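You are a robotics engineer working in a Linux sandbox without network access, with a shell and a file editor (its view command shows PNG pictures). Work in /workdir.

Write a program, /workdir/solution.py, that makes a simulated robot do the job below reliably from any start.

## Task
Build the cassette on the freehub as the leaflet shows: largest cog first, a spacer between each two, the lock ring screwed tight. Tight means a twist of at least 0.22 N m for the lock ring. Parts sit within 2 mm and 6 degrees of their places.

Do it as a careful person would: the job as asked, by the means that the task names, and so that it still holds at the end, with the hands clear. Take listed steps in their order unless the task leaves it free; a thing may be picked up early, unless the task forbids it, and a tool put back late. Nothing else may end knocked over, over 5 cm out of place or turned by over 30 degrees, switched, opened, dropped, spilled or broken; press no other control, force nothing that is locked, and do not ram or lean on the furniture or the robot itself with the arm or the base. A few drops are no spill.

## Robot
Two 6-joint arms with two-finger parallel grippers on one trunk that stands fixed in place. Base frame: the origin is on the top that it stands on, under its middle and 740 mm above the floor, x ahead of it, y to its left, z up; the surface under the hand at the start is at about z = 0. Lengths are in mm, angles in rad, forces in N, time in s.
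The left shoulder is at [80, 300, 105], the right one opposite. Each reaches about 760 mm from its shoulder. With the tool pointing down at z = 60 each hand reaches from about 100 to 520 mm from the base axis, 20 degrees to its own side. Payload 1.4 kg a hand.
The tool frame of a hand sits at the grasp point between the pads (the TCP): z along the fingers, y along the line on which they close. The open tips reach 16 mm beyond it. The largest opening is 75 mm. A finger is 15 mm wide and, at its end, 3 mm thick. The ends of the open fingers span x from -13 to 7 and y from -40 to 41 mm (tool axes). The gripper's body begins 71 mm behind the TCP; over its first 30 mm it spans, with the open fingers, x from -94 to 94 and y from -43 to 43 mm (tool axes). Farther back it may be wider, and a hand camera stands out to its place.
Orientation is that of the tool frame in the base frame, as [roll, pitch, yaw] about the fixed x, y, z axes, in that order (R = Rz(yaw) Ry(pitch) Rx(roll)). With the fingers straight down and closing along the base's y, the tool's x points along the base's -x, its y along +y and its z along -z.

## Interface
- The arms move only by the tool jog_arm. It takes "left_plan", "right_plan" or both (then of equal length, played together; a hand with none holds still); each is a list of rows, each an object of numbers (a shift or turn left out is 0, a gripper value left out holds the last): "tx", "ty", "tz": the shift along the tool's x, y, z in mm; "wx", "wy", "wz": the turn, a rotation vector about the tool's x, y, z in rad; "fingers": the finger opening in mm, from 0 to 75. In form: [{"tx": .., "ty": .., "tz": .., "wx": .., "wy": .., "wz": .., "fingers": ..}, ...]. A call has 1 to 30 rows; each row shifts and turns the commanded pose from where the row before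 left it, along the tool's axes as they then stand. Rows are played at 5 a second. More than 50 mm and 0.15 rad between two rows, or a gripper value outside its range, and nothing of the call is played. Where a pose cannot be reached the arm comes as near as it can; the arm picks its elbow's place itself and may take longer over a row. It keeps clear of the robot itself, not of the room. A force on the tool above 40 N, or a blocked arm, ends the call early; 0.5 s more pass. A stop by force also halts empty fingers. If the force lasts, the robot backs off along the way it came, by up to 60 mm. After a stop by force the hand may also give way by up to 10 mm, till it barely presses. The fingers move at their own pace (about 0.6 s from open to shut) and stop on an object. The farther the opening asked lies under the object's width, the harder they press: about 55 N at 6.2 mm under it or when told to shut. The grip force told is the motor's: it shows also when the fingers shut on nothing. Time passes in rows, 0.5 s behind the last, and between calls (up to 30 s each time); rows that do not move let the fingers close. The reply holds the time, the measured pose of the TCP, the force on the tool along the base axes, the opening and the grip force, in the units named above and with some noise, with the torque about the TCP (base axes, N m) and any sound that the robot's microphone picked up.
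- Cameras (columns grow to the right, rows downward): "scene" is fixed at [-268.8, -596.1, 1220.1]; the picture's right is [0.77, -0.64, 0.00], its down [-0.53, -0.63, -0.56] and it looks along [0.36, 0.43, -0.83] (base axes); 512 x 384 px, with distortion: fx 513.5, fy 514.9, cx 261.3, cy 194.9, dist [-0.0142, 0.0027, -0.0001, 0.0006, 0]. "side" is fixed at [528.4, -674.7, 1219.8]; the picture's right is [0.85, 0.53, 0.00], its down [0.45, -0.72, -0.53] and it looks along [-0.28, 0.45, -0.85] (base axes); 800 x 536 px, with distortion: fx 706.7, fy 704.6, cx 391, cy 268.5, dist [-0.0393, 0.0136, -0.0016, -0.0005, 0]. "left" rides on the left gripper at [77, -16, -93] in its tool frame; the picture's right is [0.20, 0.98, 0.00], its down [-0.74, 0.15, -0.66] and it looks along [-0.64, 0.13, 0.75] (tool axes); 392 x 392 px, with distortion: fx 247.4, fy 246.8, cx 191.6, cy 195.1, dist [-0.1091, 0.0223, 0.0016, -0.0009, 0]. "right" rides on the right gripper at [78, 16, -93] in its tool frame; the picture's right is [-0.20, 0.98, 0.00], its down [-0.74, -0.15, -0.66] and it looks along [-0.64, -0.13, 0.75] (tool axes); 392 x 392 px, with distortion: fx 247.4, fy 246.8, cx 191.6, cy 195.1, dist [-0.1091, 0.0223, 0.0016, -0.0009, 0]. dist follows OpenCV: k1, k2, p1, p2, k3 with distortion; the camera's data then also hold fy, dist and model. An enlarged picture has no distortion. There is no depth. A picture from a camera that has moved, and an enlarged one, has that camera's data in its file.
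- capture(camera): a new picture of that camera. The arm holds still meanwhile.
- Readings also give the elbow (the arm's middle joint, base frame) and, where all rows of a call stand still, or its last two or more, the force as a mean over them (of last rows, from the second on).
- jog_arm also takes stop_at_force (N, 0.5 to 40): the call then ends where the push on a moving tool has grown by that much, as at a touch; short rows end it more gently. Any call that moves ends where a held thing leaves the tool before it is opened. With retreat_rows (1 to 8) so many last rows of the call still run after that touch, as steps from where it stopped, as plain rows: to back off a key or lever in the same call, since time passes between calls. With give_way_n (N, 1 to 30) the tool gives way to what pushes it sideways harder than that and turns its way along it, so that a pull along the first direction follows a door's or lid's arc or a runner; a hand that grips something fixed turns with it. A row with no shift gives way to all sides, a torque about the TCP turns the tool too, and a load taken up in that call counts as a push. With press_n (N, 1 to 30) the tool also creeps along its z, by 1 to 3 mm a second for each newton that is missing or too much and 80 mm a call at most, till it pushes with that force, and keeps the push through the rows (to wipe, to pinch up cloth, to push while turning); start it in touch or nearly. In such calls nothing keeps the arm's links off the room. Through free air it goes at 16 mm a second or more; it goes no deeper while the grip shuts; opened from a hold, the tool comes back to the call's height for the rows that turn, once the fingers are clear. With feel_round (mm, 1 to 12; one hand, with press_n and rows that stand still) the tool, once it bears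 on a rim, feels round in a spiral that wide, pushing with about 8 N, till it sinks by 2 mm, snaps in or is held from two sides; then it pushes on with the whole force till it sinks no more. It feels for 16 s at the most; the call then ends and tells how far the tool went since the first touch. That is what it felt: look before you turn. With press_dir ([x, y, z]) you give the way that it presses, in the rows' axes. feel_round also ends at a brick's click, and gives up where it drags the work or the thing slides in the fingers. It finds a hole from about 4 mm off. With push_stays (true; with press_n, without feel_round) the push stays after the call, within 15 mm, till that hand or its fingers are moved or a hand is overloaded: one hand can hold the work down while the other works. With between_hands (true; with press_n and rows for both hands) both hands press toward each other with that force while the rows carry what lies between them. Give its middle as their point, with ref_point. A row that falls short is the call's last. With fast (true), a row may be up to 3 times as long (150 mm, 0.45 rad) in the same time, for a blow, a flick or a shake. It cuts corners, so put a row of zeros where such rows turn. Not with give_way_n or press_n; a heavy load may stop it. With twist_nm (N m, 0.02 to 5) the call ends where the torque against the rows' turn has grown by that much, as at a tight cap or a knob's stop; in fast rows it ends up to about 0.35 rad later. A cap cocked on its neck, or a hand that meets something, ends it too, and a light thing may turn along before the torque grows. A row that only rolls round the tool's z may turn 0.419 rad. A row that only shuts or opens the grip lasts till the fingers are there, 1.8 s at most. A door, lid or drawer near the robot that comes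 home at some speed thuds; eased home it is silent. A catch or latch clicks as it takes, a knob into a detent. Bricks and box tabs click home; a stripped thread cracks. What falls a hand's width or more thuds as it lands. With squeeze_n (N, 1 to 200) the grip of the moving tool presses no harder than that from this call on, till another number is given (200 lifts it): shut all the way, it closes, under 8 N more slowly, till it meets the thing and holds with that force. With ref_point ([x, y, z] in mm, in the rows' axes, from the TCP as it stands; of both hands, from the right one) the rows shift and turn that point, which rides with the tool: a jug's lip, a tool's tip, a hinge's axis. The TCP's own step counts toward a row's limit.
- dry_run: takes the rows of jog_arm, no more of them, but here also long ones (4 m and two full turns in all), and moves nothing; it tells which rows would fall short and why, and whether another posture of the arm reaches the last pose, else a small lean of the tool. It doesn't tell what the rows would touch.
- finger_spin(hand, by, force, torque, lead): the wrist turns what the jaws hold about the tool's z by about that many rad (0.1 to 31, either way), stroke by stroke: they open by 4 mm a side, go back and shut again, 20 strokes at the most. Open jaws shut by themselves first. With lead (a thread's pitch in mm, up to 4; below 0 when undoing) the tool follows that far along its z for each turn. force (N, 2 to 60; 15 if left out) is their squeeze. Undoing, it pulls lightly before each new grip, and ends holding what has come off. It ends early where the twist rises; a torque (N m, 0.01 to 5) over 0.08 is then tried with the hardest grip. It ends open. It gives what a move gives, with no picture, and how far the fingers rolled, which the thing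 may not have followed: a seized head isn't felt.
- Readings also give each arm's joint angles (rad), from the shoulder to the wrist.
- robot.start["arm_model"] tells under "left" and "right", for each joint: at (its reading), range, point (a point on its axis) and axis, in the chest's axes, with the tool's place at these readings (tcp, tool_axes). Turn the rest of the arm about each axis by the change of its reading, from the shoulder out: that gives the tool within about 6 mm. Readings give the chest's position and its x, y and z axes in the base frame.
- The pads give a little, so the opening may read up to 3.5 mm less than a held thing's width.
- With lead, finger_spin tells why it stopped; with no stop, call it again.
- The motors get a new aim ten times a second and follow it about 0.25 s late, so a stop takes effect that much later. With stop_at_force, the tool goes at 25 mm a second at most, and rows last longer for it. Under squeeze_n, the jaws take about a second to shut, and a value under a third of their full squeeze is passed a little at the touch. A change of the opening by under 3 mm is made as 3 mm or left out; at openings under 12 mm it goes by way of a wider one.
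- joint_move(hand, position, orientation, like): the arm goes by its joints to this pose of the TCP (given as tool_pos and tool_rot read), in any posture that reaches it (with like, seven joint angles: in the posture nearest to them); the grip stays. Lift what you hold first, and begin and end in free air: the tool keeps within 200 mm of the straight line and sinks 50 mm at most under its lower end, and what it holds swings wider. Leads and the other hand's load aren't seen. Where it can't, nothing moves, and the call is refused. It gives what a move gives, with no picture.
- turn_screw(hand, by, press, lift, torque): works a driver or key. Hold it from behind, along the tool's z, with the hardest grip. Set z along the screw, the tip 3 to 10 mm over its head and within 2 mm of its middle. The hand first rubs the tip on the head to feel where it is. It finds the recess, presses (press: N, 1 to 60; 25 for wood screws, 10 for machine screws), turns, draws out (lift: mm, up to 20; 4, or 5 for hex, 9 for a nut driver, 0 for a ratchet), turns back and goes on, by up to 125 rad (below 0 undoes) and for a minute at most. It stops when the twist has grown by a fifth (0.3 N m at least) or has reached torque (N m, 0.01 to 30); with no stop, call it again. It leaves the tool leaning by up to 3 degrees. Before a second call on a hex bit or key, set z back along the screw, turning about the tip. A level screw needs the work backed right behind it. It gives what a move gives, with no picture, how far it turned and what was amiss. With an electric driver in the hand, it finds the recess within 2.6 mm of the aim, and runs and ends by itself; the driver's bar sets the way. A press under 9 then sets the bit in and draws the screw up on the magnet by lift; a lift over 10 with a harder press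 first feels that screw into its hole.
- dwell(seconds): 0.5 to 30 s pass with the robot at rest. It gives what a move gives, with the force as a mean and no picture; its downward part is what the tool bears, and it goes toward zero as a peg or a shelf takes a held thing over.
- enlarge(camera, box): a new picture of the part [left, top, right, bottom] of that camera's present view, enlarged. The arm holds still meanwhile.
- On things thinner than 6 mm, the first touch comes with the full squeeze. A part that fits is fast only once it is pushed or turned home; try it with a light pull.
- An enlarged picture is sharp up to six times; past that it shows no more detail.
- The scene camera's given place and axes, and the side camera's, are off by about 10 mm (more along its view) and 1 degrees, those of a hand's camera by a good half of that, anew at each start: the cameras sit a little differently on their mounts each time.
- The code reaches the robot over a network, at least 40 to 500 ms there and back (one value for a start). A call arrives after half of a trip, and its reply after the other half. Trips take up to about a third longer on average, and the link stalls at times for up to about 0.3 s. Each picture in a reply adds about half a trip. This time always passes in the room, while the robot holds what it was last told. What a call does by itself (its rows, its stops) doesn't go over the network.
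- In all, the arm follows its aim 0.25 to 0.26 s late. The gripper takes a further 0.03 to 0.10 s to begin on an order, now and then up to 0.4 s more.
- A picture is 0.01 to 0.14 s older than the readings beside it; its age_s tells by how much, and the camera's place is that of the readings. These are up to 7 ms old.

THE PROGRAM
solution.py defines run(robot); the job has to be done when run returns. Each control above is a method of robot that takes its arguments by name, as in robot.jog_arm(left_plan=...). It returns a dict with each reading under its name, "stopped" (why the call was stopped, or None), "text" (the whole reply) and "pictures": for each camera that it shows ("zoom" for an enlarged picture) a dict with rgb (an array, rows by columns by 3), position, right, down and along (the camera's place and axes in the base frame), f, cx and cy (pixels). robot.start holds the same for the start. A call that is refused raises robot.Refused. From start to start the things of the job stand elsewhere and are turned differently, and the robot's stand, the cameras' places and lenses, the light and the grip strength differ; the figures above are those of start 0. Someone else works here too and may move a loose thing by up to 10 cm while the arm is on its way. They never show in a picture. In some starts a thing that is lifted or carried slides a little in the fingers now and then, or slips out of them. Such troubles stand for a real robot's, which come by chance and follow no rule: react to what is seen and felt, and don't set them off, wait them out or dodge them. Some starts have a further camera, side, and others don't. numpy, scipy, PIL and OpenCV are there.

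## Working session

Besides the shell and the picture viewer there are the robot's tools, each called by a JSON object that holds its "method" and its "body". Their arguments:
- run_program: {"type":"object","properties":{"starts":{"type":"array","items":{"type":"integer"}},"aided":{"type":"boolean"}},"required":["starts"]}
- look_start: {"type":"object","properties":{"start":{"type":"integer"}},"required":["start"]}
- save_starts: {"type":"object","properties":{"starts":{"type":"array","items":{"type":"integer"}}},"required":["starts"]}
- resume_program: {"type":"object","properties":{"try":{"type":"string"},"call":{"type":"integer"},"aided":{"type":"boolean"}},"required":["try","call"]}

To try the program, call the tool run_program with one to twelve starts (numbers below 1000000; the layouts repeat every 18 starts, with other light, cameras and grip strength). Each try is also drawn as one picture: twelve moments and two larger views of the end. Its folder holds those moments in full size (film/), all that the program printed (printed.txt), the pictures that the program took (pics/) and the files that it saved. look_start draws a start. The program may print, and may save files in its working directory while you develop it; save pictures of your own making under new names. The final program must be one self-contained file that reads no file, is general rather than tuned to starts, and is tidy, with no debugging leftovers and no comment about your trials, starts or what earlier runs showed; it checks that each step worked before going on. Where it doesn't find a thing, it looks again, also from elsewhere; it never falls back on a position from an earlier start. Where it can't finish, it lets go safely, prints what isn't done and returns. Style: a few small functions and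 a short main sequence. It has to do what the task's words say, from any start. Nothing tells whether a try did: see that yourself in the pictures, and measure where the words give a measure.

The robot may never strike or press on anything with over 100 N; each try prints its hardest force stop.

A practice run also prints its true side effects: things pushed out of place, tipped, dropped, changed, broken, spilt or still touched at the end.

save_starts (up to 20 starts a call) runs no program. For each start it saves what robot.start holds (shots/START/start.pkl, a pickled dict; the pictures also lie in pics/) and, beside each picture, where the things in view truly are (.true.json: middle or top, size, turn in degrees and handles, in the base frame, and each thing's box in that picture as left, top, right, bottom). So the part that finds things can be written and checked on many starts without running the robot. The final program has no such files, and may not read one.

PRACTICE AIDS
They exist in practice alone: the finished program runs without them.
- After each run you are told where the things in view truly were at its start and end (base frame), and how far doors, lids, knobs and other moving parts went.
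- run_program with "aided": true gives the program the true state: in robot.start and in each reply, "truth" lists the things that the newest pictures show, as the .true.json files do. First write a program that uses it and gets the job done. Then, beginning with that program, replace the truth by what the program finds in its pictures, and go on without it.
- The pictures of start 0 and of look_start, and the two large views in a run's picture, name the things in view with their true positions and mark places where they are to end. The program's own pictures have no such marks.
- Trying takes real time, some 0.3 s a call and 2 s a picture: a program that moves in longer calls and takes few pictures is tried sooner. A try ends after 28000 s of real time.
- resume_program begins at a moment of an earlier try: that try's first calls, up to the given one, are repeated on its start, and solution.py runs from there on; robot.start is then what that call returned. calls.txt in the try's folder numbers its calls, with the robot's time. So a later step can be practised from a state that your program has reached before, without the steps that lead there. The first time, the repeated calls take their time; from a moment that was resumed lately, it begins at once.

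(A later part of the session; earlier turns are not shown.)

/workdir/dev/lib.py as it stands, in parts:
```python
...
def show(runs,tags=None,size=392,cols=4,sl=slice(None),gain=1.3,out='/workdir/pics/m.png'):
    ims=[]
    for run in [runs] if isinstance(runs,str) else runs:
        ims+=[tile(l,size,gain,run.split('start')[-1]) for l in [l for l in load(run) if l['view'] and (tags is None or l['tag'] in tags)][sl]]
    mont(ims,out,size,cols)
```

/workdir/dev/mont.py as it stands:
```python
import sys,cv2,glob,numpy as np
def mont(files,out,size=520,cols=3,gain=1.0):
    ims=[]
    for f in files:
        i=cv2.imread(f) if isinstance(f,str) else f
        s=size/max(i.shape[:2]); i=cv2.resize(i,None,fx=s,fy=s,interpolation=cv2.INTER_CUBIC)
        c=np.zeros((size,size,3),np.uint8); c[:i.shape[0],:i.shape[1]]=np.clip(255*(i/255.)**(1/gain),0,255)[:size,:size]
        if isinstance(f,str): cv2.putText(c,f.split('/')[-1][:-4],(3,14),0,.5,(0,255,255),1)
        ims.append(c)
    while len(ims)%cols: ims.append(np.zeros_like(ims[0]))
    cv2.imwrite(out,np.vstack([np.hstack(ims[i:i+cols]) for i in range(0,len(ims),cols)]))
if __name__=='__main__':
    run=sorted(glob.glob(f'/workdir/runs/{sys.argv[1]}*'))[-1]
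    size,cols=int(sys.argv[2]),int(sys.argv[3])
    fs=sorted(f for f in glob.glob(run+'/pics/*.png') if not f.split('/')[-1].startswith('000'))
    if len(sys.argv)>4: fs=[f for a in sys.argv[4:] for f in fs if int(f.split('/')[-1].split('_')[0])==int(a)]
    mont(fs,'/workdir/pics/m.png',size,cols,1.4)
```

```bash
cd /workdir
grep -v " tip " runs/023_start1/dev.txt | sed -e "s/'//g" | cut -c1-150; cd dev;  python3 -c "
from lib import *
show('023',['seated','shut'],260,6)"
```

```text
[192] seated {name: 24T cog, off: [-0.2, 0.1, 0.0, -0.1, 0.0, 3.2], share: 0.18}
[203] tamped {tip: [-0.59, 0.23, 113.12], F: [2.1, 2.5, 1.0]}
[205] seated {name: 24T cog, off: [1.2, 0.6, 0.8, 0.1, -0.2, -1.6], share: 0.82}
[208] ring {T: [73.9, -199.7, 12.3, -0.8, -0.6, 0.0], score: 0.96, share: 0.96}
[208] choice {way: 270, pitch: 18.0, cost: 7.41}
[212] ring {T: [71.9, -195.7, 15.1, -0.6, -0.0, -0.0], score: 0.71, share: 0.92}
[216] down {miss: 0.76, off: [-0.21, 0.39, -0.62]}
[218] shut {w: 41.4, name: spacer}
[221] ring {T: [10.7, 12.9, 163.5, 7.8, -2.7, -33.1], score: 0.93, share: 0.93}
[224] ring {T: [3.3, 5.2, 152.9, 0.8, -0.5, -0.2], score: 0.94, share: 0.94}
[236] above {loc: [-0.0, -0.2, 136.9, -0.1, 0.1, 0.3], miss: 0.83, held: [4.7, -0.3, 12.9, 77.1, -144.4, -12.7]}
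[237] low {loc: [-0.6, -0.3, 123.3, -0.6, 0.5, 0.1], F: [1.8, 1.4, 1.6]}
[240] seated {name: spacer, off: [-0.1, 0.2, -0.1, -0.0, 0.0, -0.0], share: 0.23}
[249] tamped {tip: [1.26, 1.05, 114.5], F: [-0.1, 0.2, 0.4]}
[251] seated {name: spacer, off: [0.4, 0.4, 0.0, 0.1, 0.1, -0.1], share: 0.65}
checkpoint spacer24 252
[254] cog {teeth: 21, T: [44.7, 328.7, 49.1, 89.3, -20.8, 25.2], share: 0.21}
[257] cog {teeth: 21, T: [46.4, 149.6, 47.7, 87.4, 6.4, -8.3], share: 0.24}
[260] cog {teeth: 21, T: [48.3, 389.9, 53.8, 90.5, -24.0, 23.0], share: 0.73}
[261] cog {teeth: 21, T: [48.2, 390.0, 53.8, 90.4, -24.1, 23.0], share: 0.77}
[267] shut {w: 1.4, name: 21T cog}
[272] cog {teeth: 21, T: [-84.1, -44.8, 206.4, -102.1, -79.7, 60.9], share: 0.82}
[272] choice {off: 237.0, cost: 0.13, way: 263.14}
[280] shut {w: 1.4, name: 21T cog}
[287] cog {teeth: 21, T: [-0.2, -10.4, 165.9, -9.4, 9.2, 69.2], share: 0.67}
[290] cog {teeth: 21, T: [0.9, 2.6, 143.0, -4.2, -17.5, -168.7], share: 0.71}
[291] above {miss: 0.42, held: [0.2, 0.9, 35.9, -89.6, 13.1, 13.7]}
[297] laid {ok: True, tip: [-6.66, -37.22, 112.81], F: [-1.1, 0.9, 1.5]}
[300] seated {name: 21T cog, off: [0.4, 0.7, -0.1, 0.5, 0.4, -0.5], share: 0.8}
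checkpoint cog21 301
[303] ring {T: [71.8, -275.9, 14.0, -0.7, -0.7, -0.0], score: 0.96, share: 0.95}
[303] choice {way: 270, pitch: 18.0, cost: 4.83}
[307] ring {T: [69.8, -271.4, 15.8, -0.7, -0.1, -0.0], score: 0.52, share: 0.93}
[315] down {miss: 0.95, off: [0.11, -0.06, -0.94]}
[317] shut {w: 41.7, name: spacer}
[320] ring {T: [11.4, 17.4, 162.8, 8.6, -2.6, -33.0], score: 0.91, share: 0.93}
[323] ring {T: [1.8, 2.7, 153.9, 0.2, 0.1, -0.2], score: 0.94, share: 0.94}
[325] above {loc: [-0.2, -0.4, 137.2, -0.4, -0.0, -0.0], miss: 0.74, held: [3.2, -0.5, 12.0, 77.4, -144.4, -12.6]}
[326] low {loc: [0.6, -0.3, 126.0, 0.1, -0.3, -0.1], F: [1.9, 3.0, 0.7]}
[329] seated {name: spacer, off: [0.0, 0.2, -0.1, -0.1, -0.2, -3.1], share: 0.67}
checkpoint spacer21 330
[332] cog {teeth: 18, T: [46.6, 336.9, 41.8, 91.3, 8.1, -7.3], share: 0.26}
[335] cog {teeth: 18, T: [48.3, 146.8, 45.9, 84.7, -23.7, 25.7], share: 0.63}
[336] cog {teeth: 18, T: [48.6, 146.9, 46.2, 84.5, -24.0, 25.6], share: 0.74}
[346] shut {w: 1.1, name: 18T cog}
checkpoint dropped 353
[355] cog {teeth: 18, T: [-41.8, 210.4, 4.1, 0.5, -0.1, 154.2], share: 0.81}
[357] cog {teeth: 18, T: [-40.7, 212.5, 2.2, 0.7, 0.3, 34.7], share: 0.56}
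[359] down {tip: [-21.46, 12.81, -3.86], F: [-0.6, 0.1, 4.4]}
[361] shut {w: 20.7, name: 18T cog}
[365] cog {teeth: 18, T: [-60.9, -14.6, 179.4, -6.7, -40.1, -155.3], share: 0.75}
[365] choice {off: 181.0, cost: 0.08, way: 262.43}
[376] shut {w: 1.4, name: 18T cog}
[382] cog {teeth: 18, T: [1.7, -12.9, 168.6, -11.4, -3.2, -49.7], share: 0.66}
[386] cog {teeth: 18, T: [1.1, 3.0, 141.8, -12.9, -3.4, -49.7], share: 0.66}
[394] above {miss: 0.43, held: [-1.9, 0.8, 34.6, -40.1, 102.6, 102.7]}
[400] laid {ok: True, tip: [-8.46, -31.17, 115.42], F: [-0.5, 0.0, 1.2]}
[403] seated {name: 18T cog, off: [0.3, -0.6, -0.2, 0.2, -0.5, -1.1], share: 0.63}
checkpoint cog18 404
```

View /workdir/pics/m.png

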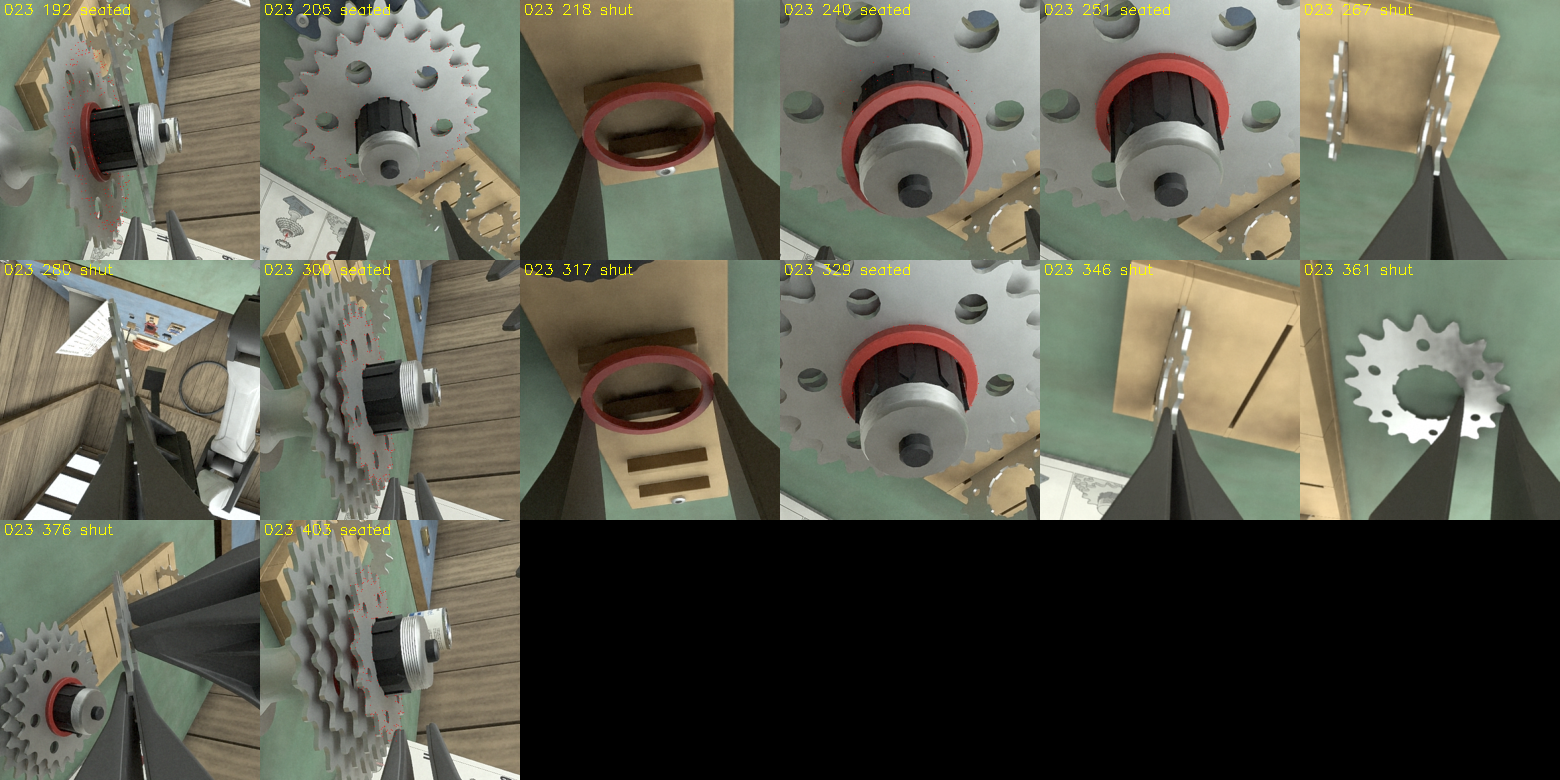

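```bash
cd /workdir; ls; ls src dev; wc -l src/*; cat dev/mk.sh; cat src/a_geom.py src/b_view.py src/c_hub.py
```

```text
dev
pics
runs
shots
solution.py
src
start0
dev:
arm.pkl
base0.py
base1.py
cal.pkl
cog.pkl
e1.py
e2.py
e3.py
e4.py
e5.py
e6.py
fits.pkl
kin.py
lib.py
mk.sh
mont.py
multi.pkl
multi2.pkl
old1
t1.py
t10.py
t2.py
t3.py
t4.py
t5.py
t6.py
t7.py
t8.py
t9.py
u1.py
u2.py
u3.py
u4.py
u5.py
u6.py
u7.py
u8.py
u9.py
v1.py
v2.py
v3.py
v4.py
v5.py
v6.py
v7.py
v8.py
vis0.py
w1.py
w2.py
w3.py
w4.py
w5.py
x1.py
x2.py
x3.py
x4.py
x5.py
x6.py
x7.py
x8.py
x9.py
xa.py
xb.py
xc.py

src:
a_geom.py
b_view.py
c_hub.py
d_arm.py
e_cal.py
f_parts.py
g_seat.py
h_cogs.py
i_rings.py
j_main.py
z_dev.py
   94 src/a_geom.py
  147 src/b_view.py
   88 src/c_hub.py
  283 src/d_arm.py
   89 src/e_cal.py
  128 src/f_parts.py
   54 src/g_seat.py
  170 src/h_cogs.py
  109 src/i_rings.py
   38 src/j_main.py
   41 src/z_dev.py
 1241 total
#!/bin/bash
cd /workdir; cat src/[a-z]_*.py dev/$1.py > solution.py; python3 -m py_compile solution.py; rm -rf __pycache__
"""Builds the cassette on the freehub.

All places are kept in the hub's frame: origin on the bench under its axle, z up, lengths in mm.
"""
import cv2
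import numpy as np
from numpy.linalg import inv, norm
from scipy.optimize import least_squares
from scipy.spatial.transform import Rotation

X, Y, Z = np.eye(3)
DEG = np.pi / 180


class Trouble(Exception):
    """A step did not work."""


class Lost(Trouble):
    """A step did not work, and trying it again would not help."""


# ---------------------------------------------------------------- geometry

def vec(*parts):
    """Stacks numbers or arrays along a new last axis."""
    return np.stack(np.broadcast_arrays(*parts), -1).astype(float)


def unit(v):
    return v / (norm(v, axis=-1, keepdims=True) + 1e-12)


def grid(*axes):
    """All combinations of the given values, as one flat array for each axis."""
    return [a.ravel() for a in np.meshgrid(*axes, indexing='ij')]


def pose(place=(0, 0, 0), axes=np.eye(3)):
    T = np.zeros(np.broadcast_shapes(np.shape(place)[:-1], np.shape(axes)[:-2]) + (4, 4))
    T[..., :3, :3], T[..., :3, 3], T[..., 3, 3] = axes, place, 1
    return T


def turn(axis, angle=1.0):
    v = np.asarray(axis, float) * np.asarray(angle)[..., None]
    return pose(axes=Rotation.from_rotvec(v.reshape(-1, 3)).as_matrix().reshape(v.shape + (3,)))


def twist(x):
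    return pose(x[..., :3]) @ turn(x[..., 3:])


def untwist(T):
    w = Rotation.from_matrix(T[..., :3, :3].reshape(-1, 3, 3)).as_rotvec()
    return np.concatenate([T[..., :3, 3], w.reshape(T.shape[:-2] + (3,))], -1)


def frame(place, z, y):
    z = unit(np.asarray(z, float))
    x = unit(np.cross(y, z))
    return pose(place, np.stack(np.broadcast_arrays(x, np.cross(z, x), z), -1))


def apply(T, points):
    points = np.asarray(points, float)
    moved = np.atleast_2d(points) @ np.swapaxes(T[..., :3, :3], -1, -2) + T[..., None, :3, 3]
    return moved[..., 0, :] if points.ndim == 1 else moved


def at(T):
    return T[..., :3, 3]


def polar(radius, angle, z=0):
    return vec(radius * np.cos(angle), radius * np.sin(angle), z)


def bearing(point):
    return np.arctan2(point[..., 1], point[..., 0])


def back(distance):
    return pose([0, 0, -distance])


def around(count):
    return np.arange(count) * 2 * np.pi / count


def wrap(angle, period=2 * np.pi):
    return (angle + period / 2) % period - period / 2


# ---------------------------------------------------------------- pictures

class View:
    """A picture with its lens and the camera's pose."""

    def __init__(self, picture):
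        self.rgb = picture['rgb']
        self.f = np.array([picture['f'], picture.get('fy', picture['f'])])
        self.centre = np.array([picture['cx'], picture['cy']])
        self.dist = picture.get('dist', np.zeros(5))
        self.pose = frame(picture['position'], picture['along'], picture['down'])
        self.size = np.array(self.rgb.shape[1::-1])
        self.tones = cv2.GaussianBlur(np.sqrt(self.rgb.astype(np.float32) / 255), (0, 0), 0.8)

    def pixels(self, points):
        p = apply(inv(self.pose), points)
        x, y = (p[..., i] / np.maximum(p[..., 2], 1e-3) for i in (0, 1))
        r2 = np.minimum(x * x + y * y, 3)
        k1, k2, p1, p2, _ = self.dist
        gain = 1 + k1 * r2 + k2 * r2 * r2
        return self.centre + self.f * vec(x * gain + 2 * p1 * x * y + p2 * (r2 + 2 * x * x),
                                          y * gain + 2 * p2 * x * y + p1 * (r2 + 2 * y * y))

    def rays(self, pixels):
        flat = (np.reshape(pixels, (-1, 1, 2)) - self.centre) / self.f
        flat = cv2.undistortPoints(flat, np.eye(3), np.array(self.dist, float))[:, 0]
        return unit(vec(*flat.T, 1)) @ self.pose[:3, :3].T

    def on_level(self, pixels, z):
        rays, eye = self.rays(pixels), at(self.pose)
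        return eye + rays * (z - eye[2]) / np.minimum(rays[:, 2:], -1e-3)

    def eye(self, T):
        """The camera's place in a thing's frame."""
        return apply(inv(T), at(self.pose))

    def near(self, T, span, stride):
        """Copies of a pose, shifted across the line of sight and a little along it."""
        strides = np.arange(-span, span + 0.1, stride)
        axes = frame(at(T), at(T) - at(self.pose), self.pose[:3, 1])[:3, :3]
        return pose(vec(*grid(strides, strides, [-4, 0, 4])) @ axes.T) @ T

    def scale(self, T):
        """Pixels for each millimetre at a thing's place."""
        return self.f[0] / norm(at(T) - at(self.pose))

    def holds(self, pixels, border=2):
        return ((pixels > border) & (pixels < self.size - 1 - border)).all(-1)


def sample(image, pixels):
    flat = pixels.reshape(-1, 2).astype(np.float32)
    padded = np.pad(flat, ((0, -len(flat) % 4096), (0, 0))).reshape(-1, 4096, 2)
    values = cv2.remap(image, padded, None, cv2.INTER_LINEAR, borderMode=cv2.BORDER_REPLICATE)
    return values.reshape((-1,) + image.shape[2:])[:len(flat)].reshape(pixels.shape[:-1] + image.shape[2:])


def step(x, width):
    return 0.5 + 0.5 * np.tanh(x / width / 2)


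def circle(radius, z, count, middle=(0, 0, 0)):
    """An edge: pairs of a point on it and a point just further along it."""
    a = around(count)
    return np.stack([polar(radius, a, z), polar(radius, a + 0.01, z)], 1) + middle


def line(start, end, count):
    points = np.linspace(start, end, count)
    return np.stack([points, points + 0.2 * unit(points[1] - points[0])], 1)


def hidden(points, eye, cylinders):
    """Which points lie behind one of the cylinders (radius, foot, top) round the z axis."""
    way = eye - points
    rise = np.where(abs(way[:, 2]) < 1e-6, 1e-6, way[:, 2])
    nearest = -(points[:, :2] * way[:, :2]).sum(1) / ((way[:, :2] ** 2).sum(1) + 1e-9)
    covered = np.zeros(len(points), bool)
    for radius, foot, top in cylinders:
        a, b = (foot + 0.03 - points[:, 2]) / rise, (top - 0.03 - points[:, 2]) / rise
        low, high = np.maximum(np.minimum(a, b), 0), np.minimum(np.maximum(a, b), 1)
        closest = points[:, :2] + np.clip(nearest, low, high)[:, None] * way[:, :2]
        covered |= (low < high) & (norm(closest, axis=1) < radius - 0.05)
    return covered


def find_edges(view, pairs, reach):
    """For each edge point, the nearest clear edge in the picture: its pixel, normal and weight."""
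    here = view.pixels(pairs[:, 0])
    along = unit(view.pixels(pairs[:, 1]) - here)
    normal = vec(-along[:, 1], along[:, 0])
    offsets = np.arange(-reach - 1, reach + 1.01, 0.5)
    across = here[:, None] + offsets[:, None] * normal[:, None]
    profile = sample(view.tones, across + np.array([-1, 0, 1])[:, None, None, None] * along[:, None]).mean(0)
    slope = norm(profile[:, 2:] - profile[:, :-2], axis=2)
    before, mid, after, offsets = slope[:, :-2], slope[:, 1:-1], slope[:, 2:], offsets[2:-2]
    score = np.minimum(mid, 0.06) * (mid >= before) * (mid >= after) * np.exp(-1.1 * (offsets / reach) ** 2)
    best = np.arange(len(here)), score.argmax(1)
    shift = 0.25 * (before - after)[best] / np.minimum((before - 2 * mid + after)[best], -1e-9)
    weight = np.clip((mid[best] - 0.008) / 0.03, 0, 1) * (score[best] > 0) * view.holds(here)
    return here + (offsets[best[1]] + np.clip(shift, -0.5, 0.5))[:, None] * normal, normal, weight


def fit(view, edges, T, slack, reaches):
    """Moves a shape until its edges lie on the picture's; gives its pose and the share that match.

    edges(eye) gives the shape's visible edges in its own frame; slack is how far it is
    expected to shift along and turn about its own axes.
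    """
    x, share, slack = np.zeros(6), 0, np.array(slack, float)
    nudges = np.vstack([np.zeros(6), np.diag([0.01] * 3 + [1e-4] * 3)])
    for reach in reaches:
        pairs = edges(view.eye(T @ twist(x)))
        if len(pairs) < 10:
            return T, 0
        found, normal, weight = find_edges(view, apply(T @ twist(x), pairs), reach)
        for _ in range(5):
            miss = ((view.pixels(apply(T @ twist(x + nudges), pairs[:, 0])) - found) * normal).sum(-1)
            slope = (miss[1:] - miss[0]) / nudges[1:].sum(1)[:, None]
            trust = weight ** 2 / (1 + (5 * miss[0] / reach) ** 2) / reach
            x = x - np.linalg.solve((slope * trust) @ slope.T + np.diag(slack ** -2),
                                    (slope * trust) @ miss[0] + x / slack ** 2)
        share = np.mean((abs(miss[0]) < 0.8) & (weight > 0.3))
    return T @ twist(x), share


def best_fit(view, edges, guesses, slack, shake, reaches, restarts=14):
    """The best fit from the guesses, and from shaken copies of the best so far."""
    best = max((fit(view, edges, T, slack, reaches) for T in guesses), key=lambda entry: entry[1])
    for nudge in np.random.default_rng(0).normal(size=(restarts, 6)) * shake:
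        best = max(best, fit(view, edges, best[0] @ twist(nudge), slack, reaches), key=lambda entry: entry[1])
    return best


def match(view, pairs, poses, blur):
    """How well the picture's edges run along a shape's edges, for each of many poses."""
    dx, dy = (cv2.Sobel(view.tones, -1, *order, scale=1 / 8) for order in ((1, 0), (0, 1)))
    field = np.dstack([(dy * dy - dx * dx).sum(2), -2 * (dx * dy).sum(2)]) / ((dx * dx + dy * dy).sum(2) + 3e-4)[..., None]
    field = cv2.GaussianBlur(field, (0, 0), blur)
    scores = []
    for some in np.array_split(poses, len(poses) * len(pairs) // 200000 + 1):
        here = view.pixels(apply(some, pairs[:, 0]))
        x, y = np.moveaxis(unit(view.pixels(apply(some, pairs[:, 1])) - here), -1, 0)
        scores.append(((sample(field, here) * vec(x * x - y * y, 2 * x * y)).sum(-1) * view.holds(here)).mean(1))
    return np.concatenate(scores)


# ---------------------------------------------------------------- the hub

HUB_MIDDLE = pose([0, 0, 70])
SEAT, TIP = 92.0, 130.8
SPLINE = 2 * np.pi / 9
HUB_BODY = [(4.65, 130, 134.6), (14.75, 120, 130.4), (15.75, 122.4, 127), (16.8, 89, 118), (21.6, 86, 89),
            (28.6, 84.6, 87), (28.55, 38.9, 41.55), (13, 38, 83), (23.5, 7, 30)]


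def hub_edges(eye):
    eye = apply(HUB_MIDDLE, eye)
    tops = np.vstack([circle(4.65, 134.6, 24), circle(14.8, 130.4, 48), circle(28.6, 87, 60), circle(28.55, 41.55, 60)])
    parts = [tops[unit(tops[:, 0, :2]) @ unit(eye[:2]) < 0.2],
             circle(4.65, TIP, 24), circle(15.75, 122.4, 48), circle(28.6, 84.6, 60), circle(28.55, 38.9, 60)]
    for s in (1, -1):
        parts += [circle(3.7, 7.9, 12, (25.8 * s, y, 0)) for y in (44.45, -44.45)]
        z = 0.9 + 6.15 * (s * eye[:2] < (34.05, 52.9))
        parts += [line((34.05 * s, -49, z[0]), (34.05 * s, 49, z[0]), 24),
                  line((-30, 52.9 * s, z[1]), (30, 52.9 * s, z[1]), 16)]
    pairs = np.vstack(parts)
    return pairs[~hidden(pairs[:, 0], eye, HUB_BODY)] - at(HUB_MIDDLE)


def rib_wave(view, middle):
    """The ninefold ripple of the ribs' feet on the seat, as a complex number whose angle gives their turn."""
    hub = middle @ inv(HUB_MIDDLE)
    offsets, weight = np.linspace(-65, 65, 121) * DEG, np.hanning(121)
    angle = bearing(view.eye(hub)) + offsets
    tones = sample(view.tones, view.pixels(apply(hub, polar(np.linspace(14.8, 18.8, 9), angle[:, None], SEAT)))).mean(2)
    ripple = tones.mean(1) - np.polyval(np.polyfit(offsets, tones.mean(1), 2, w=weight ** 0.5), offsets)
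    return -np.average(ripple * np.exp(9j * angle), weights=weight)


def hues(view):
    """Brightness, blueness and redness of each pixel against the green bench (as logarithms)."""
    logs = np.log(cv2.GaussianBlur(view.rgb.astype(np.float32), (0, 0), 0.8) + 4)
    green = (logs[..., 1] - logs[..., 0] > 0.1) & (logs[..., 1] > logs[..., 2])
    logs -= np.median(logs[green], 0) if green.sum() > 200 else logs.mean() + np.float32([-0.2, 0.15, -0.05])
    return logs.mean(2), logs[..., 2] - logs[..., 1], logs[..., 0] - logs[..., 1]


def spot_hub(view, places, span):
    """Searches round the places for the blue plate, bright steel and dark body; gives a score and the hub's middle."""
    bright, blue, red = hues(view)
    plate = step(blue - 0.28, 0.04) * step(0.25 - red, 0.04)
    steel = step(bright - 0.05, 0.08) * step(blue - 0.05, 0.04) * step(red - 0.1, 0.04)
    dark = step(-0.45 - bright, 0.08) * (1 - plate)
    patches = [(plate, vec(*grid(np.linspace(-30, 30, 6), np.linspace(-50, 50, 9)), 6.5)),
               (steel, polar(10, around(12), TIP)), (dark, polar(2, around(4), 136)), (steel, polar(25, around(20), 88)),
               (dark, polar(17.2, *grid(around(12), [97, 105, 113])))]
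    eye, strides, best = at(view.pose), np.arange(-span, span + 1, 2), (-1, None)
    for place in np.atleast_2d(places):
        sight = place - eye
        shifts = vec(*grid(strides, strides)) * view.f / norm(sight)
        seen = [(image, points[~hidden(points, at(HUB_MIDDLE) - sight, HUB_BODY)]) for image, points in patches]
        for roll, scale in zip(*grid([-0.08, 0, 0.08], [0.93, 1, 1.07])):
            T = pose(eye + sight * scale) @ turn(unit(sight), roll) @ inv(HUB_MIDDLE)
            score = sum(sample(image, view.pixels(apply(T, points)) + shifts[:, None]).mean(1)
                        for image, points in seen if len(points))
            if score.max() > best[0]:
                ray = view.rays(view.pixels(place) + shifts[score.argmax()])[0]
                best = score.max(), pose(eye) @ turn(np.cross(unit(sight), ray)) @ pose(-eye) @ T @ HUB_MIDDLE
    return best


def tip_edges(eye):
    pairs = hub_edges(eye)
    across = unit(np.cross(Z, eye))
    sides = [line(s * r * across + foot * Z, s * r * across + top * Z, 6) - at(HUB_MIDDLE)
             for s in (1, -1) for r, foot, top in ((15.7, 124, 128.5), (4.65, 131.5, 133.5))]
    return np.vstack([pairs[pairs[:, 0, 2] + at(HUB_MIDDLE)[2] > 122]] + sides * int(unit(eye - 60 * Z)[2] < 0.8))


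def spot_tip(view):
    """Where the hub's frame appears to be, going by its threaded tip; gives the share of edges that match too."""
    places = view.near(HUB_MIDDLE @ pose(60 * Z), 8, 0.5) @ pose(-60 * Z)
    places = places[np.argsort(-match(view, tip_edges(view.eye(HUB_MIDDLE)), places, 1.5))[:40:5]]
    middle, share = best_fit(view, tip_edges, places, [2] * 3 + [1e-3] * 3, [1, 1, 1, 0, 0, 0], (6, 3, 2), 6)
    note('tip', view, T=middle, share=share)
    return middle @ inv(HUB_MIDDLE), share


def true_on_tip(arm):
    """The correction that makes the arm's camera see the hub's tip where it is."""
    hub, share = spot_tip(arm.look(TIP * Z, 60))
    return inv(hub) if share > 0.4 else np.eye(4)
```

```bash
cd /workdir; cat src/d_arm.py src/e_cal.py
```

```text
# ---------------------------------------------------------------- the arms

JOINTS = [0, 1, 3, 4, 5, 6]
PARKED = np.array([0, -0.15, 1.5, 1.2, 1.57, 0])
FINGERTIP = np.array([5.5, 0, 16])
FINGER_BALLS = np.array([(-2, 3, -4, 9), (-5, 8, -28, 13), (-28, 8, -30, 13),
                         (-8, 12, -60, 16), (-45, 12, -62, 16), (-80, 12, -66, 14)], float)
HAND_BALLS = np.array([(-20, 22, -86, 22), (-20, -22, -86, 22), (-68, 22, -86, 24), (-68, -22, -86, 24),
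                       (-44, 0, -125, 36), (-44, 0, -166, 42), (15, 0, -112, 16), (50, 8, -108, 14),
                       (83, 16, -101, 20)], float)
# What may be off in an arm: its foot's pose, joint zeros, joint give under gravity, the camera's mount.
ERROR_SPREAD = np.r_[40, 40, 8, [0.02] * 3, 1e-4, 0.02, 0.03, 0.07, 0.04, 0.05, 1e-4, [0.03] * 4, 1e-4,
                     [7] * 3, [0.01] * 3]


class Arm:
    """One arm: where it truly is, how it reaches a pose, and what its camera sees."""

    def __init__(self, cell, side):
        self.cell, self.side = cell, side
        start, model = cell.reading, cell.reading['arm_model'][side]
        chest = pose(start['chest position'], np.transpose(start['chest axes']))
        self.zero, self.limits = np.array(model['at'])[JOINTS], np.array(model['range'])[JOINTS].T
        self.points = apply(chest, np.array(model['point'])[JOINTS])
        self.axes = unit(np.array(model['axis'])[JOINTS] @ chest[:3, :3].T)
        self.spins = np.zeros((6, 4, 4))
        self.spins[:, :3, :3] = np.cross(np.eye(3), self.axes[:, None])
        self.spins[:, :3, 3] = np.cross(self.points, self.axes)
        self.tool = chest @ frame(model['tcp'], model['tool_axes'][2], model['tool_axes'][1])
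        self.mount = inv(self.read_pose()) @ View(start['pictures'][side]).pose
        self.sent, self.aim = self.read_pose(), self.read_joints()
        self.errors, self.guess = np.zeros(24), np.zeros(24)
        self.sightings, self.tips = [], []
        self.part, self.held = None, None

    def read(self, name):
        return self.cell.reading[f'{self.side}_{name}']

    def read_pose(self):
        return pose(self.read('tool_pos'), Rotation.from_euler('xyz', self.read('tool_rot')).as_matrix())

    def read_joints(self):
        return np.array(self.read('joint angles'))[JOINTS]

    def chain(self, q, foot=np.eye(4)):
        """The tool's pose and each joint's point and axis."""
        angle = (q - self.zero)[..., None, None]
        moves = np.eye(4) + np.sin(angle) * self.spins + (1 - np.cos(angle)) * (self.spins @ self.spins)
        links = [foot @ moves[..., 0, :, :]]
        for i in range(1, 6):
            links.append(links[-1] @ moves[..., i, :, :])
        links = np.stack(links, -3)
        points = (links[..., :3, :3] @ self.points[..., None])[..., 0] + at(links)
        return links[..., 5, :, :] @ self.tool, points, (links[..., :3, :3] @ self.axes[..., None])[..., 0]

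    def true_chain(self, q, errors=None):
        errors = self.errors if errors is None else errors
        tool, points, axes = self.chain(q)
        weight = np.cross(apply(tool, [-40, 0, -110])[..., None, :] - points, -Z / 1000)
        foot = pose(self.points[0]) @ twist(errors[..., :6]) @ pose(-self.points[0])
        return self.chain(q + errors[..., 6:12] + errors[..., 12:18] * (weight * axes).sum(-1), foot)

    def true_pose(self, q, read_pose, errors=None):
        return self.true_chain(q, errors)[0] @ inv(self.chain(q)[0]) @ read_pose

    def pose(self):
        return self.true_pose(self.read_joints(), self.read_pose())

    def camera(self, errors=None):
        """The camera's pose in the tool's frame."""
        return twist((self.errors if errors is None else errors)[..., 18:]) @ self.mount

    def reach(self, goals, q=None, rounds=22):
        """Joint angles for true tool poses, and by how much each falls short."""
        q = np.broadcast_to(self.zero if q is None else q, goals.shape[:-2] + (6,))
        for _ in range(rounds):
            tool, points, axes = self.true_chain(q)
            miss = np.concatenate([at(goals) - at(tool), 200 * untwist(goals @ inv(tool))[..., 3:]], -1)
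            slope = np.concatenate([np.cross(axes, at(tool)[..., None, :] - points), 200 * axes], -1)
            change = np.linalg.solve(slope @ np.swapaxes(slope, -1, -2) + 20 * np.eye(6), slope @ miss[..., None])
            q = np.clip(q + change[..., 0] / np.maximum(1, 2 * abs(change).max(-2)), *self.limits)
        return q, norm(miss, axis=-1)

    def leeway(self, q):
        """The angle left to the nearest joint stop, or to the wrist's straight posture."""
        return (np.minimum(q - self.limits[0], self.limits[1] - q) - [0, 0, 0, 0, 0.15, 0]).min(-1)

    def balls(self, q, opening=None):
        """Centres and radii of balls that cover the arm and its load; the first two are the fingertips."""
        opening = self.read('gripper_width') if opening is None else opening
        fingers = (FINGER_BALLS + [0, opening / 2, 0, 0])[:, None] * [[1, 1, 1, 1], [1, -1, 1, 1]]
        hand = HAND_BALLS * [1, 1 if self.side == 'right' else -1, 1, 1]
        load = [np.c_[apply(self.held, self.part.balls), [8] * len(self.part.balls)]] if self.part else []
        carried = np.vstack([fingers.reshape(-1, 4), hand] + load)
        tool, points, _ = self.true_chain(q)
        mix = np.vstack([np.linspace(*np.eye(6)[[2, 3]], 5), np.eye(6)[4], np.eye(6)[1:3].mean(0)])
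        return np.concatenate([apply(tool, carried[:, :3]), mix @ points], -2), np.r_[carried[:, 3], [38] * len(mix)]

    def clearance(self, q, opening=None, skip=0, alone=False):
        """The gap to the nearest obstacle; skip leaves out so many balls from the fingertips on."""
        centres, radii = self.balls(q, opening)
        gaps = self.cell.distance(centres)
        upper_arm = np.linspace(*np.moveaxis(self.true_chain(q)[1][..., None, 1:3, :], -2, 0), 4)
        gaps[..., :-7] = np.minimum(gaps, norm(centres - upper_arm, axis=-1).min(0) - 47)[..., :-7]
        if not alone:
            other = self.cell.other(self)
            theirs, sizes = other.balls(other.read_joints())
            gaps = np.minimum(gaps, (norm(centres[..., None, :] - theirs, axis=-1) - sizes).min(-1))
        return (gaps - radii)[..., skip:].min(-1)

    def rate(self, goals, **how):
        """Joint angles for each pose, and a cost that grows near joint stops and obstacles."""
        q, short = self.reach(goals)
        cost = 1e3 * (short > 1) + np.exp((0.12 - self.leeway(q)) / 0.05)
        return q, cost + np.exp(np.minimum((18 - self.clearance(q, **how)) / 6, 20))

    # -- moving

    def play(self, path, fingers=None, rest=0, **options):
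        """Sends the arm through these joint aims, one row each."""
        rows = []
        for q in path:
            goal = self.chain(q)[0]
            parts = int(max(abs(untwist(inv(self.sent) @ goal)).reshape(2, 3) @ [1, 1, 1] / [48, 0.145])) + 1
            for between in np.linspace(self.aim, q, parts + 1)[1:] if parts > 1 else [q]:
                tool = self.chain(between)[0]
                rows.append(dict(zip(('tx', 'ty', 'tz', 'wx', 'wy', 'wz'), untwist(inv(self.sent) @ tool).tolist())))
                self.sent = tool
            self.aim = q
        rows += [{'tx': 0.0} for _ in range(rest)]
        if fingers is not None:
            rows[0]['fingers'] = float(fingers)
        for first in range(0, len(rows), 30):
            stop = self.cell.call('jog_arm', **{f'{self.side}_plan': rows[first:first + 30]}, **options)['stopped']
            if stop:
                self.anchor()
                if not options or self.part and not self.holding():
                    raise Trouble(f'the {self.side} arm: {stop}')
                return False
        return True

    def anchor(self):
        """Sets the aim to where the arm is: rows are only relative, and a stop leaves their origin unknown."""
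        self.sent, self.aim = self.read_pose(), self.read_joints()
        try:
            self.cell.call('joint_move', hand=self.side, position=self.read('tool_pos'),
                           orientation=self.read('tool_rot'), like=self.read('joint angles'))
        except self.cell.robot.Refused:
            note('refused')
            pass

    def grip(self, opening):
        if opening:
            self.part = None
        self.play([], opening, rest=2)
        return self.read('gripper_width')

    def holding(self):
        return self.part is not None and self.read('gripper_width') > 0.4

    def travel(self, q, fingers=None):
        """Goes to a posture, by way of another one where the direct way is not free."""
        here = self.read_joints()
        opening = max(self.read('gripper_width'), fingers or 0)
        spread = self.cell.chance.normal(size=(150, 6)) * [0.4, 0.3, 0.4, 0.4, 0.4, 0.5]
        vias = np.vstack([(here + q) / 2 + spread * np.linspace(0, 1, 150)[:, None], PARKED + spread[:50]])
        vias = np.clip(vias, self.limits[0] + 0.05, self.limits[1] - 0.05)
        ways = np.concatenate([np.linspace(here, vias, 10, axis=1), np.linspace(vias, q, 10, axis=1)[:, 1:]], 1)
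        gaps = self.clearance(ways, opening)
        wanted = np.minimum(35, np.minimum(gaps[0, 0] + 3 * np.arange(19), gaps[0, -1] + 3 * np.arange(19)[::-1]))
        lengths = norm(vias - here, axis=1) + norm(q - vias, axis=1)
        best = np.argmin(lengths + 0.1 * (wanted - gaps).max(1) + 20 * np.maximum(0.05 - self.leeway(vias), 0))
        if gaps[best].min() < min(5, gaps[0, 0] - 3, gaps[0, -1] - 3):
            raise Trouble(f'no free way for the {self.side} arm')
        path = [np.linspace(a, b, int(abs(b - a).max() / 0.08) + 2)[1:] for a, b in ((here, vias[best]), (vias[best], q))]
        self.play(np.vstack(path), fingers, rest=1)
        if norm(untwist(inv(self.sent) @ self.read_pose()) * np.repeat([1, 150], 3)) > 30:
            self.anchor()
            raise Trouble(f'the {self.side} arm did not get there')

    def follow(self, poses, **options):
        """Takes the tool through true poses from the first on, keeping the present lead of the aim over the joints."""
        q, _ = self.reach(poses, self.read_joints(), 14)
        return self.play(np.clip(self.aim + q[1:] - q[0], self.limits[0] + 0.01, self.limits[1] - 0.01), **options)

    def glide(self, goal, stride=10, **options):
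        """Moves the tool straight to a true pose."""
        here = self.pose()
        change = untwist(inv(here) @ goal)
        count = int(max(norm(change[:3]) / stride, norm(change[3:]) / 0.06)) + 1
        return self.follow(here @ twist(np.linspace(np.zeros(6), change, count + 1)), **options)

    def settle(self, goal, within=1.0, point=(0, 0, 0), tries=12):
        """Works off sag and friction till a point of the tool is where the goal has it."""
        for _ in range(tries):
            here = self.pose()
            miss = norm(apply(goal, point) - apply(here, point))
            if miss < within and norm(untwist(inv(here) @ goal)[3:]) < DEG * max(within, 1):
                break
            self.glide(goal)
        return miss

    # -- looking

    def look(self, target=None, width=None):
        """A picture from the hand's camera, enlarged to span that width at the target."""
        eye = self.pose() @ self.camera()
        view = self.cell.picture(self.side, eye, target, width)
        view.pose = eye @ inv(self.read_pose() @ self.mount) @ view.pose
        return view

    def viewpoints(self, target, bearings, elevations, distances, **how):
        """Postures that show the target above the fingers: joint angles, cost and the ways to the camera."""
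        bearing, elevation, distance, roll, off = grid(bearings, elevations, distances, around(12), [-0.25, -0.42])
        way = polar(np.cos(elevation), bearing, np.sin(elevation))
        eyes = frame(target + way * distance[:, None], -way, polar(1, bearing + 1)) @ turn(Z, roll) @ turn(X, off)
        return *self.rate(eyes @ inv(self.camera()), **how), way

    def calibrate(self):
        """Fits the arm's errors to where it has seen the hub and its own fingertips."""
        q, read_poses, hubs = (np.array(column) for column in zip(*self.sightings))

        def misses(scaled):
            errors = (self.guess + scaled * ERROR_SPREAD)[..., None, :]
            seen = inv(HUB_MIDDLE) @ self.true_pose(q, read_poses, errors) @ self.camera(errors) @ hubs
            parts = [(untwist(seen) / np.repeat([0.5, 0.2 * DEG], 3)).reshape(scaled.shape[:-1] + (-1,))]
            for tip, ray in self.tips:
                parts.append(np.cross(apply(inv(self.camera(errors[..., 0, :])), tip), ray) / 0.5)
            parts = np.concatenate(parts, -1)
            return np.concatenate([parts / (1 + (parts / 2) ** 2) ** 0.25, scaled], -1)

        def slopes(scaled):
            return (misses(scaled + 1e-4 * np.eye(24)) - misses(scaled)).T / 1e-4

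        found = least_squares(misses, (self.errors - self.guess) / ERROR_SPREAD, slopes, max_nfev=40)
        self.errors = self.guess + found.x * ERROR_SPREAD
        return abs(found.fun[:6 * len(q)]).reshape(-1, 6).max(1)


class Cell:
    """The robot and what is known of its surroundings."""

    def __init__(self, robot):
        self.robot, self.reading = robot, robot.start
        self.lenses = {name: View(picture) for name, picture in robot.start['pictures'].items()}
        self.left, self.right = Arm(self, 'left'), Arm(self, 'right')
        self.arms = self.left, self.right
        self.ground, self.rack, self.stack, self.ribs = 125, 125, SEAT, 0j
        self.lost, self.chance = None, np.random.default_rng(0)

    def other(self, arm):
        return self.left if arm is self.right else self.right

    def call(self, control, **arguments):
        self.reading = getattr(self.robot, control)(**arguments)
        return self.reading

    def picture(self, camera, eye=None, target=None, width=None):
        if target is None:
            return View(self.robot.capture(camera=camera)['pictures'][camera])
        lens = self.lenses[camera]
        lens.pose = eye
        half = np.clip(width / 2 * lens.f[0] / norm(target - at(eye)), lens.size[0] / 12, lens.size.min() / 2 - 1)
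        middle = np.clip(lens.pixels(target), half, lens.size - half)
        box = np.r_[middle - half, middle + half].round().astype(int).tolist()
        return View(self.robot.enlarge(camera=camera, box=box)['pictures']['zoom'])

    def origin(self):
        """Where the robot stands."""
        return np.mean([at(arm.true_chain(arm.zero)[0]) - at(arm.tool) for arm in self.arms], 0)

    def distance(self, points):
        """How far points are from the bench's things, the hub, the robot's mast and the leaflet behind the hub."""
        x, y, z = np.moveaxis(points, -1, 0)
        radial = norm(points[..., :2], axis=-1)
        gaps = [z - self.ground, norm(points[..., :2] - self.origin()[:2], axis=-1) - 45,
                0.95 * (112 + 0.3 * z - x) + np.maximum(z - 265, 0) + np.maximum(abs(y) - 290, 0),
                norm(np.maximum(vec(abs(x - 50) - self.rack / 2, abs(y - 270) - 135, z - self.rack), 0), axis=-1)]
        for radius, top in [(17, 136), (30, SEAT)] + [(59, 95), (42, self.stack)] * int(self.stack > SEAT):
            gaps.append(np.hypot(np.maximum(radial - radius, 0), np.maximum(z - top, 0)))
        return np.min(gaps, 0)


# ---------------------------------------------------------------- finding the hub, learning the arms

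def find_fingertips(arm):
    """Tells the fingertips from the background by moving them; keeps the camera's rays to them."""
    shots = []
    for opening in (75, 50, 25):
        width = arm.grip(opening)
        view = arm.look(apply(arm.pose(), FINGERTIP), 125)
        view.pose = inv(arm.pose()) @ view.pose
        shots.append((width, view, view.tones / np.median(view.tones[:60], (0, 1)) * 0.6))
    for width, view, tones in shots:
        moved = np.min([norm(tones - other, axis=2) for _, _, other in shots if other is not tones], 0) > 0.045
        moved = cv2.morphologyEx(moved.astype(np.uint8), cv2.MORPH_OPEN, np.ones((3, 3), np.uint8))
        _, labels, stats, _ = cv2.connectedComponentsWithStats(moved)
        pixels = np.argwhere((moved > 0) & (stats[labels, 4] > 100))[:, ::-1]
        for side in (1, -1):
            tip = FINGERTIP + side * (width / 2 + 1) * Y
            outward = unit(view.pixels(tip + Z) - view.pixels(tip))
            near = pixels[(abs(pixels - view.pixels(tip)) < (min(70, 1.5 * width), 70)).all(1)]
            if len(near):
                end = near[near @ outward > (near @ outward).max() - 3].mean(0)
                end += outward * ((near - end) @ outward).max()
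                arm.tips.append((tip, view.rays(end)[0] @ arm.camera()[:3, :3]))


def move_origin(cell, place):
    for arm in cell.arms:
        arm.errors[:2] -= place[:2]
        arm.guess[:2] -= place[:2]


def find_hub(cell):
    """Looks over the bench between the arms, and puts the frame's origin under the hub."""
    move_origin(cell, 280 * X)
    for elevation, arm in zip(np.array([50, 50, 35, 35, 65, 65]) * DEG, cell.arms * 3):
        q, cost, _ = arm.viewpoints(at(HUB_MIDDLE), around(18), [elevation], [340, 400])
        arm.travel(q[np.argmin(cost - np.minimum(arm.clearance(q), 70) / 20)])
        view = arm.look()
        score, middle = spot_hub(view, vec(*grid([-100, 0, 100], [-200, -100, 0, 100, 200]), 70), 50)
        note('find', view, T=middle, score=score)
        arm.travel(PARKED)
        if score > 2.7:
            return move_origin(cell, view.on_level(view.pixels(at(middle)), 70)[0])
    raise Trouble('the hub is not to be seen')


def sight_hub(arm):
    """Measures the hub from where the arm stands, and learns the arm's errors from it."""
    middle = HUB_MIDDLE
    if len(arm.sightings) < 2:
        middle = spot_hub(arm.look(at(middle), 330), at(middle), 90)[1]
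    view = arm.look(at(middle), 190)
    middle, share = best_fit(view, hub_edges, [middle, spot_hub(view, at(middle), 24)[1]], [30] * 3 + [0.2] * 3,
                             [2.5] * 3 + [0.03] * 3, (10, 6, 4, 2, 2))
    note('hub', view, T=middle, share=share)
    if share < 0.66:
        return False
    arm.sightings.append((arm.read_joints(), arm.read_pose(), inv(arm.pose() @ arm.camera()) @ middle))
    arm.cell.ribs += rib_wave(view, middle)
    arm.misfit = arm.calibrate()
    return True


def learn_arm(arm, count=7):
    """Looks at the hub from postures as unlike as can be."""
    seen = []
    for _ in range(count + 6):
        q, cost, way = arm.viewpoints(at(HUB_MIDDLE), around(12), np.array([20, 40, 60, 80]) * DEG, [190, 260])
        traits = np.c_[q * [1, 1, 1, 1, 1, 0.6], way]
        novelty = norm(traits[:, None] - seen, axis=2).min(1) if seen else -abs(way[:, 2] - 0.7)
        room = np.minimum(arm.clearance(q) - (20 if len(arm.sightings) > 1 else 60), 0)
        choice = np.argmax(novelty + room / 20 - cost)
        seen.append(traits[choice])
        arm.travel(q[choice])
        if sight_hub(arm) and len(arm.sightings) >= count:
            return arm.travel(PARKED)
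    raise Trouble(f'the {arm.side} camera does not make out the hub')


def get_ready(cell):
    for arm in cell.arms:
        find_fingertips(arm)
        arm.play(np.linspace(arm.aim, PARKED, 9)[1:])
    find_hub(cell)
    for arm in cell.arms:
        learn_arm(arm)
    cell.ground = 32
```

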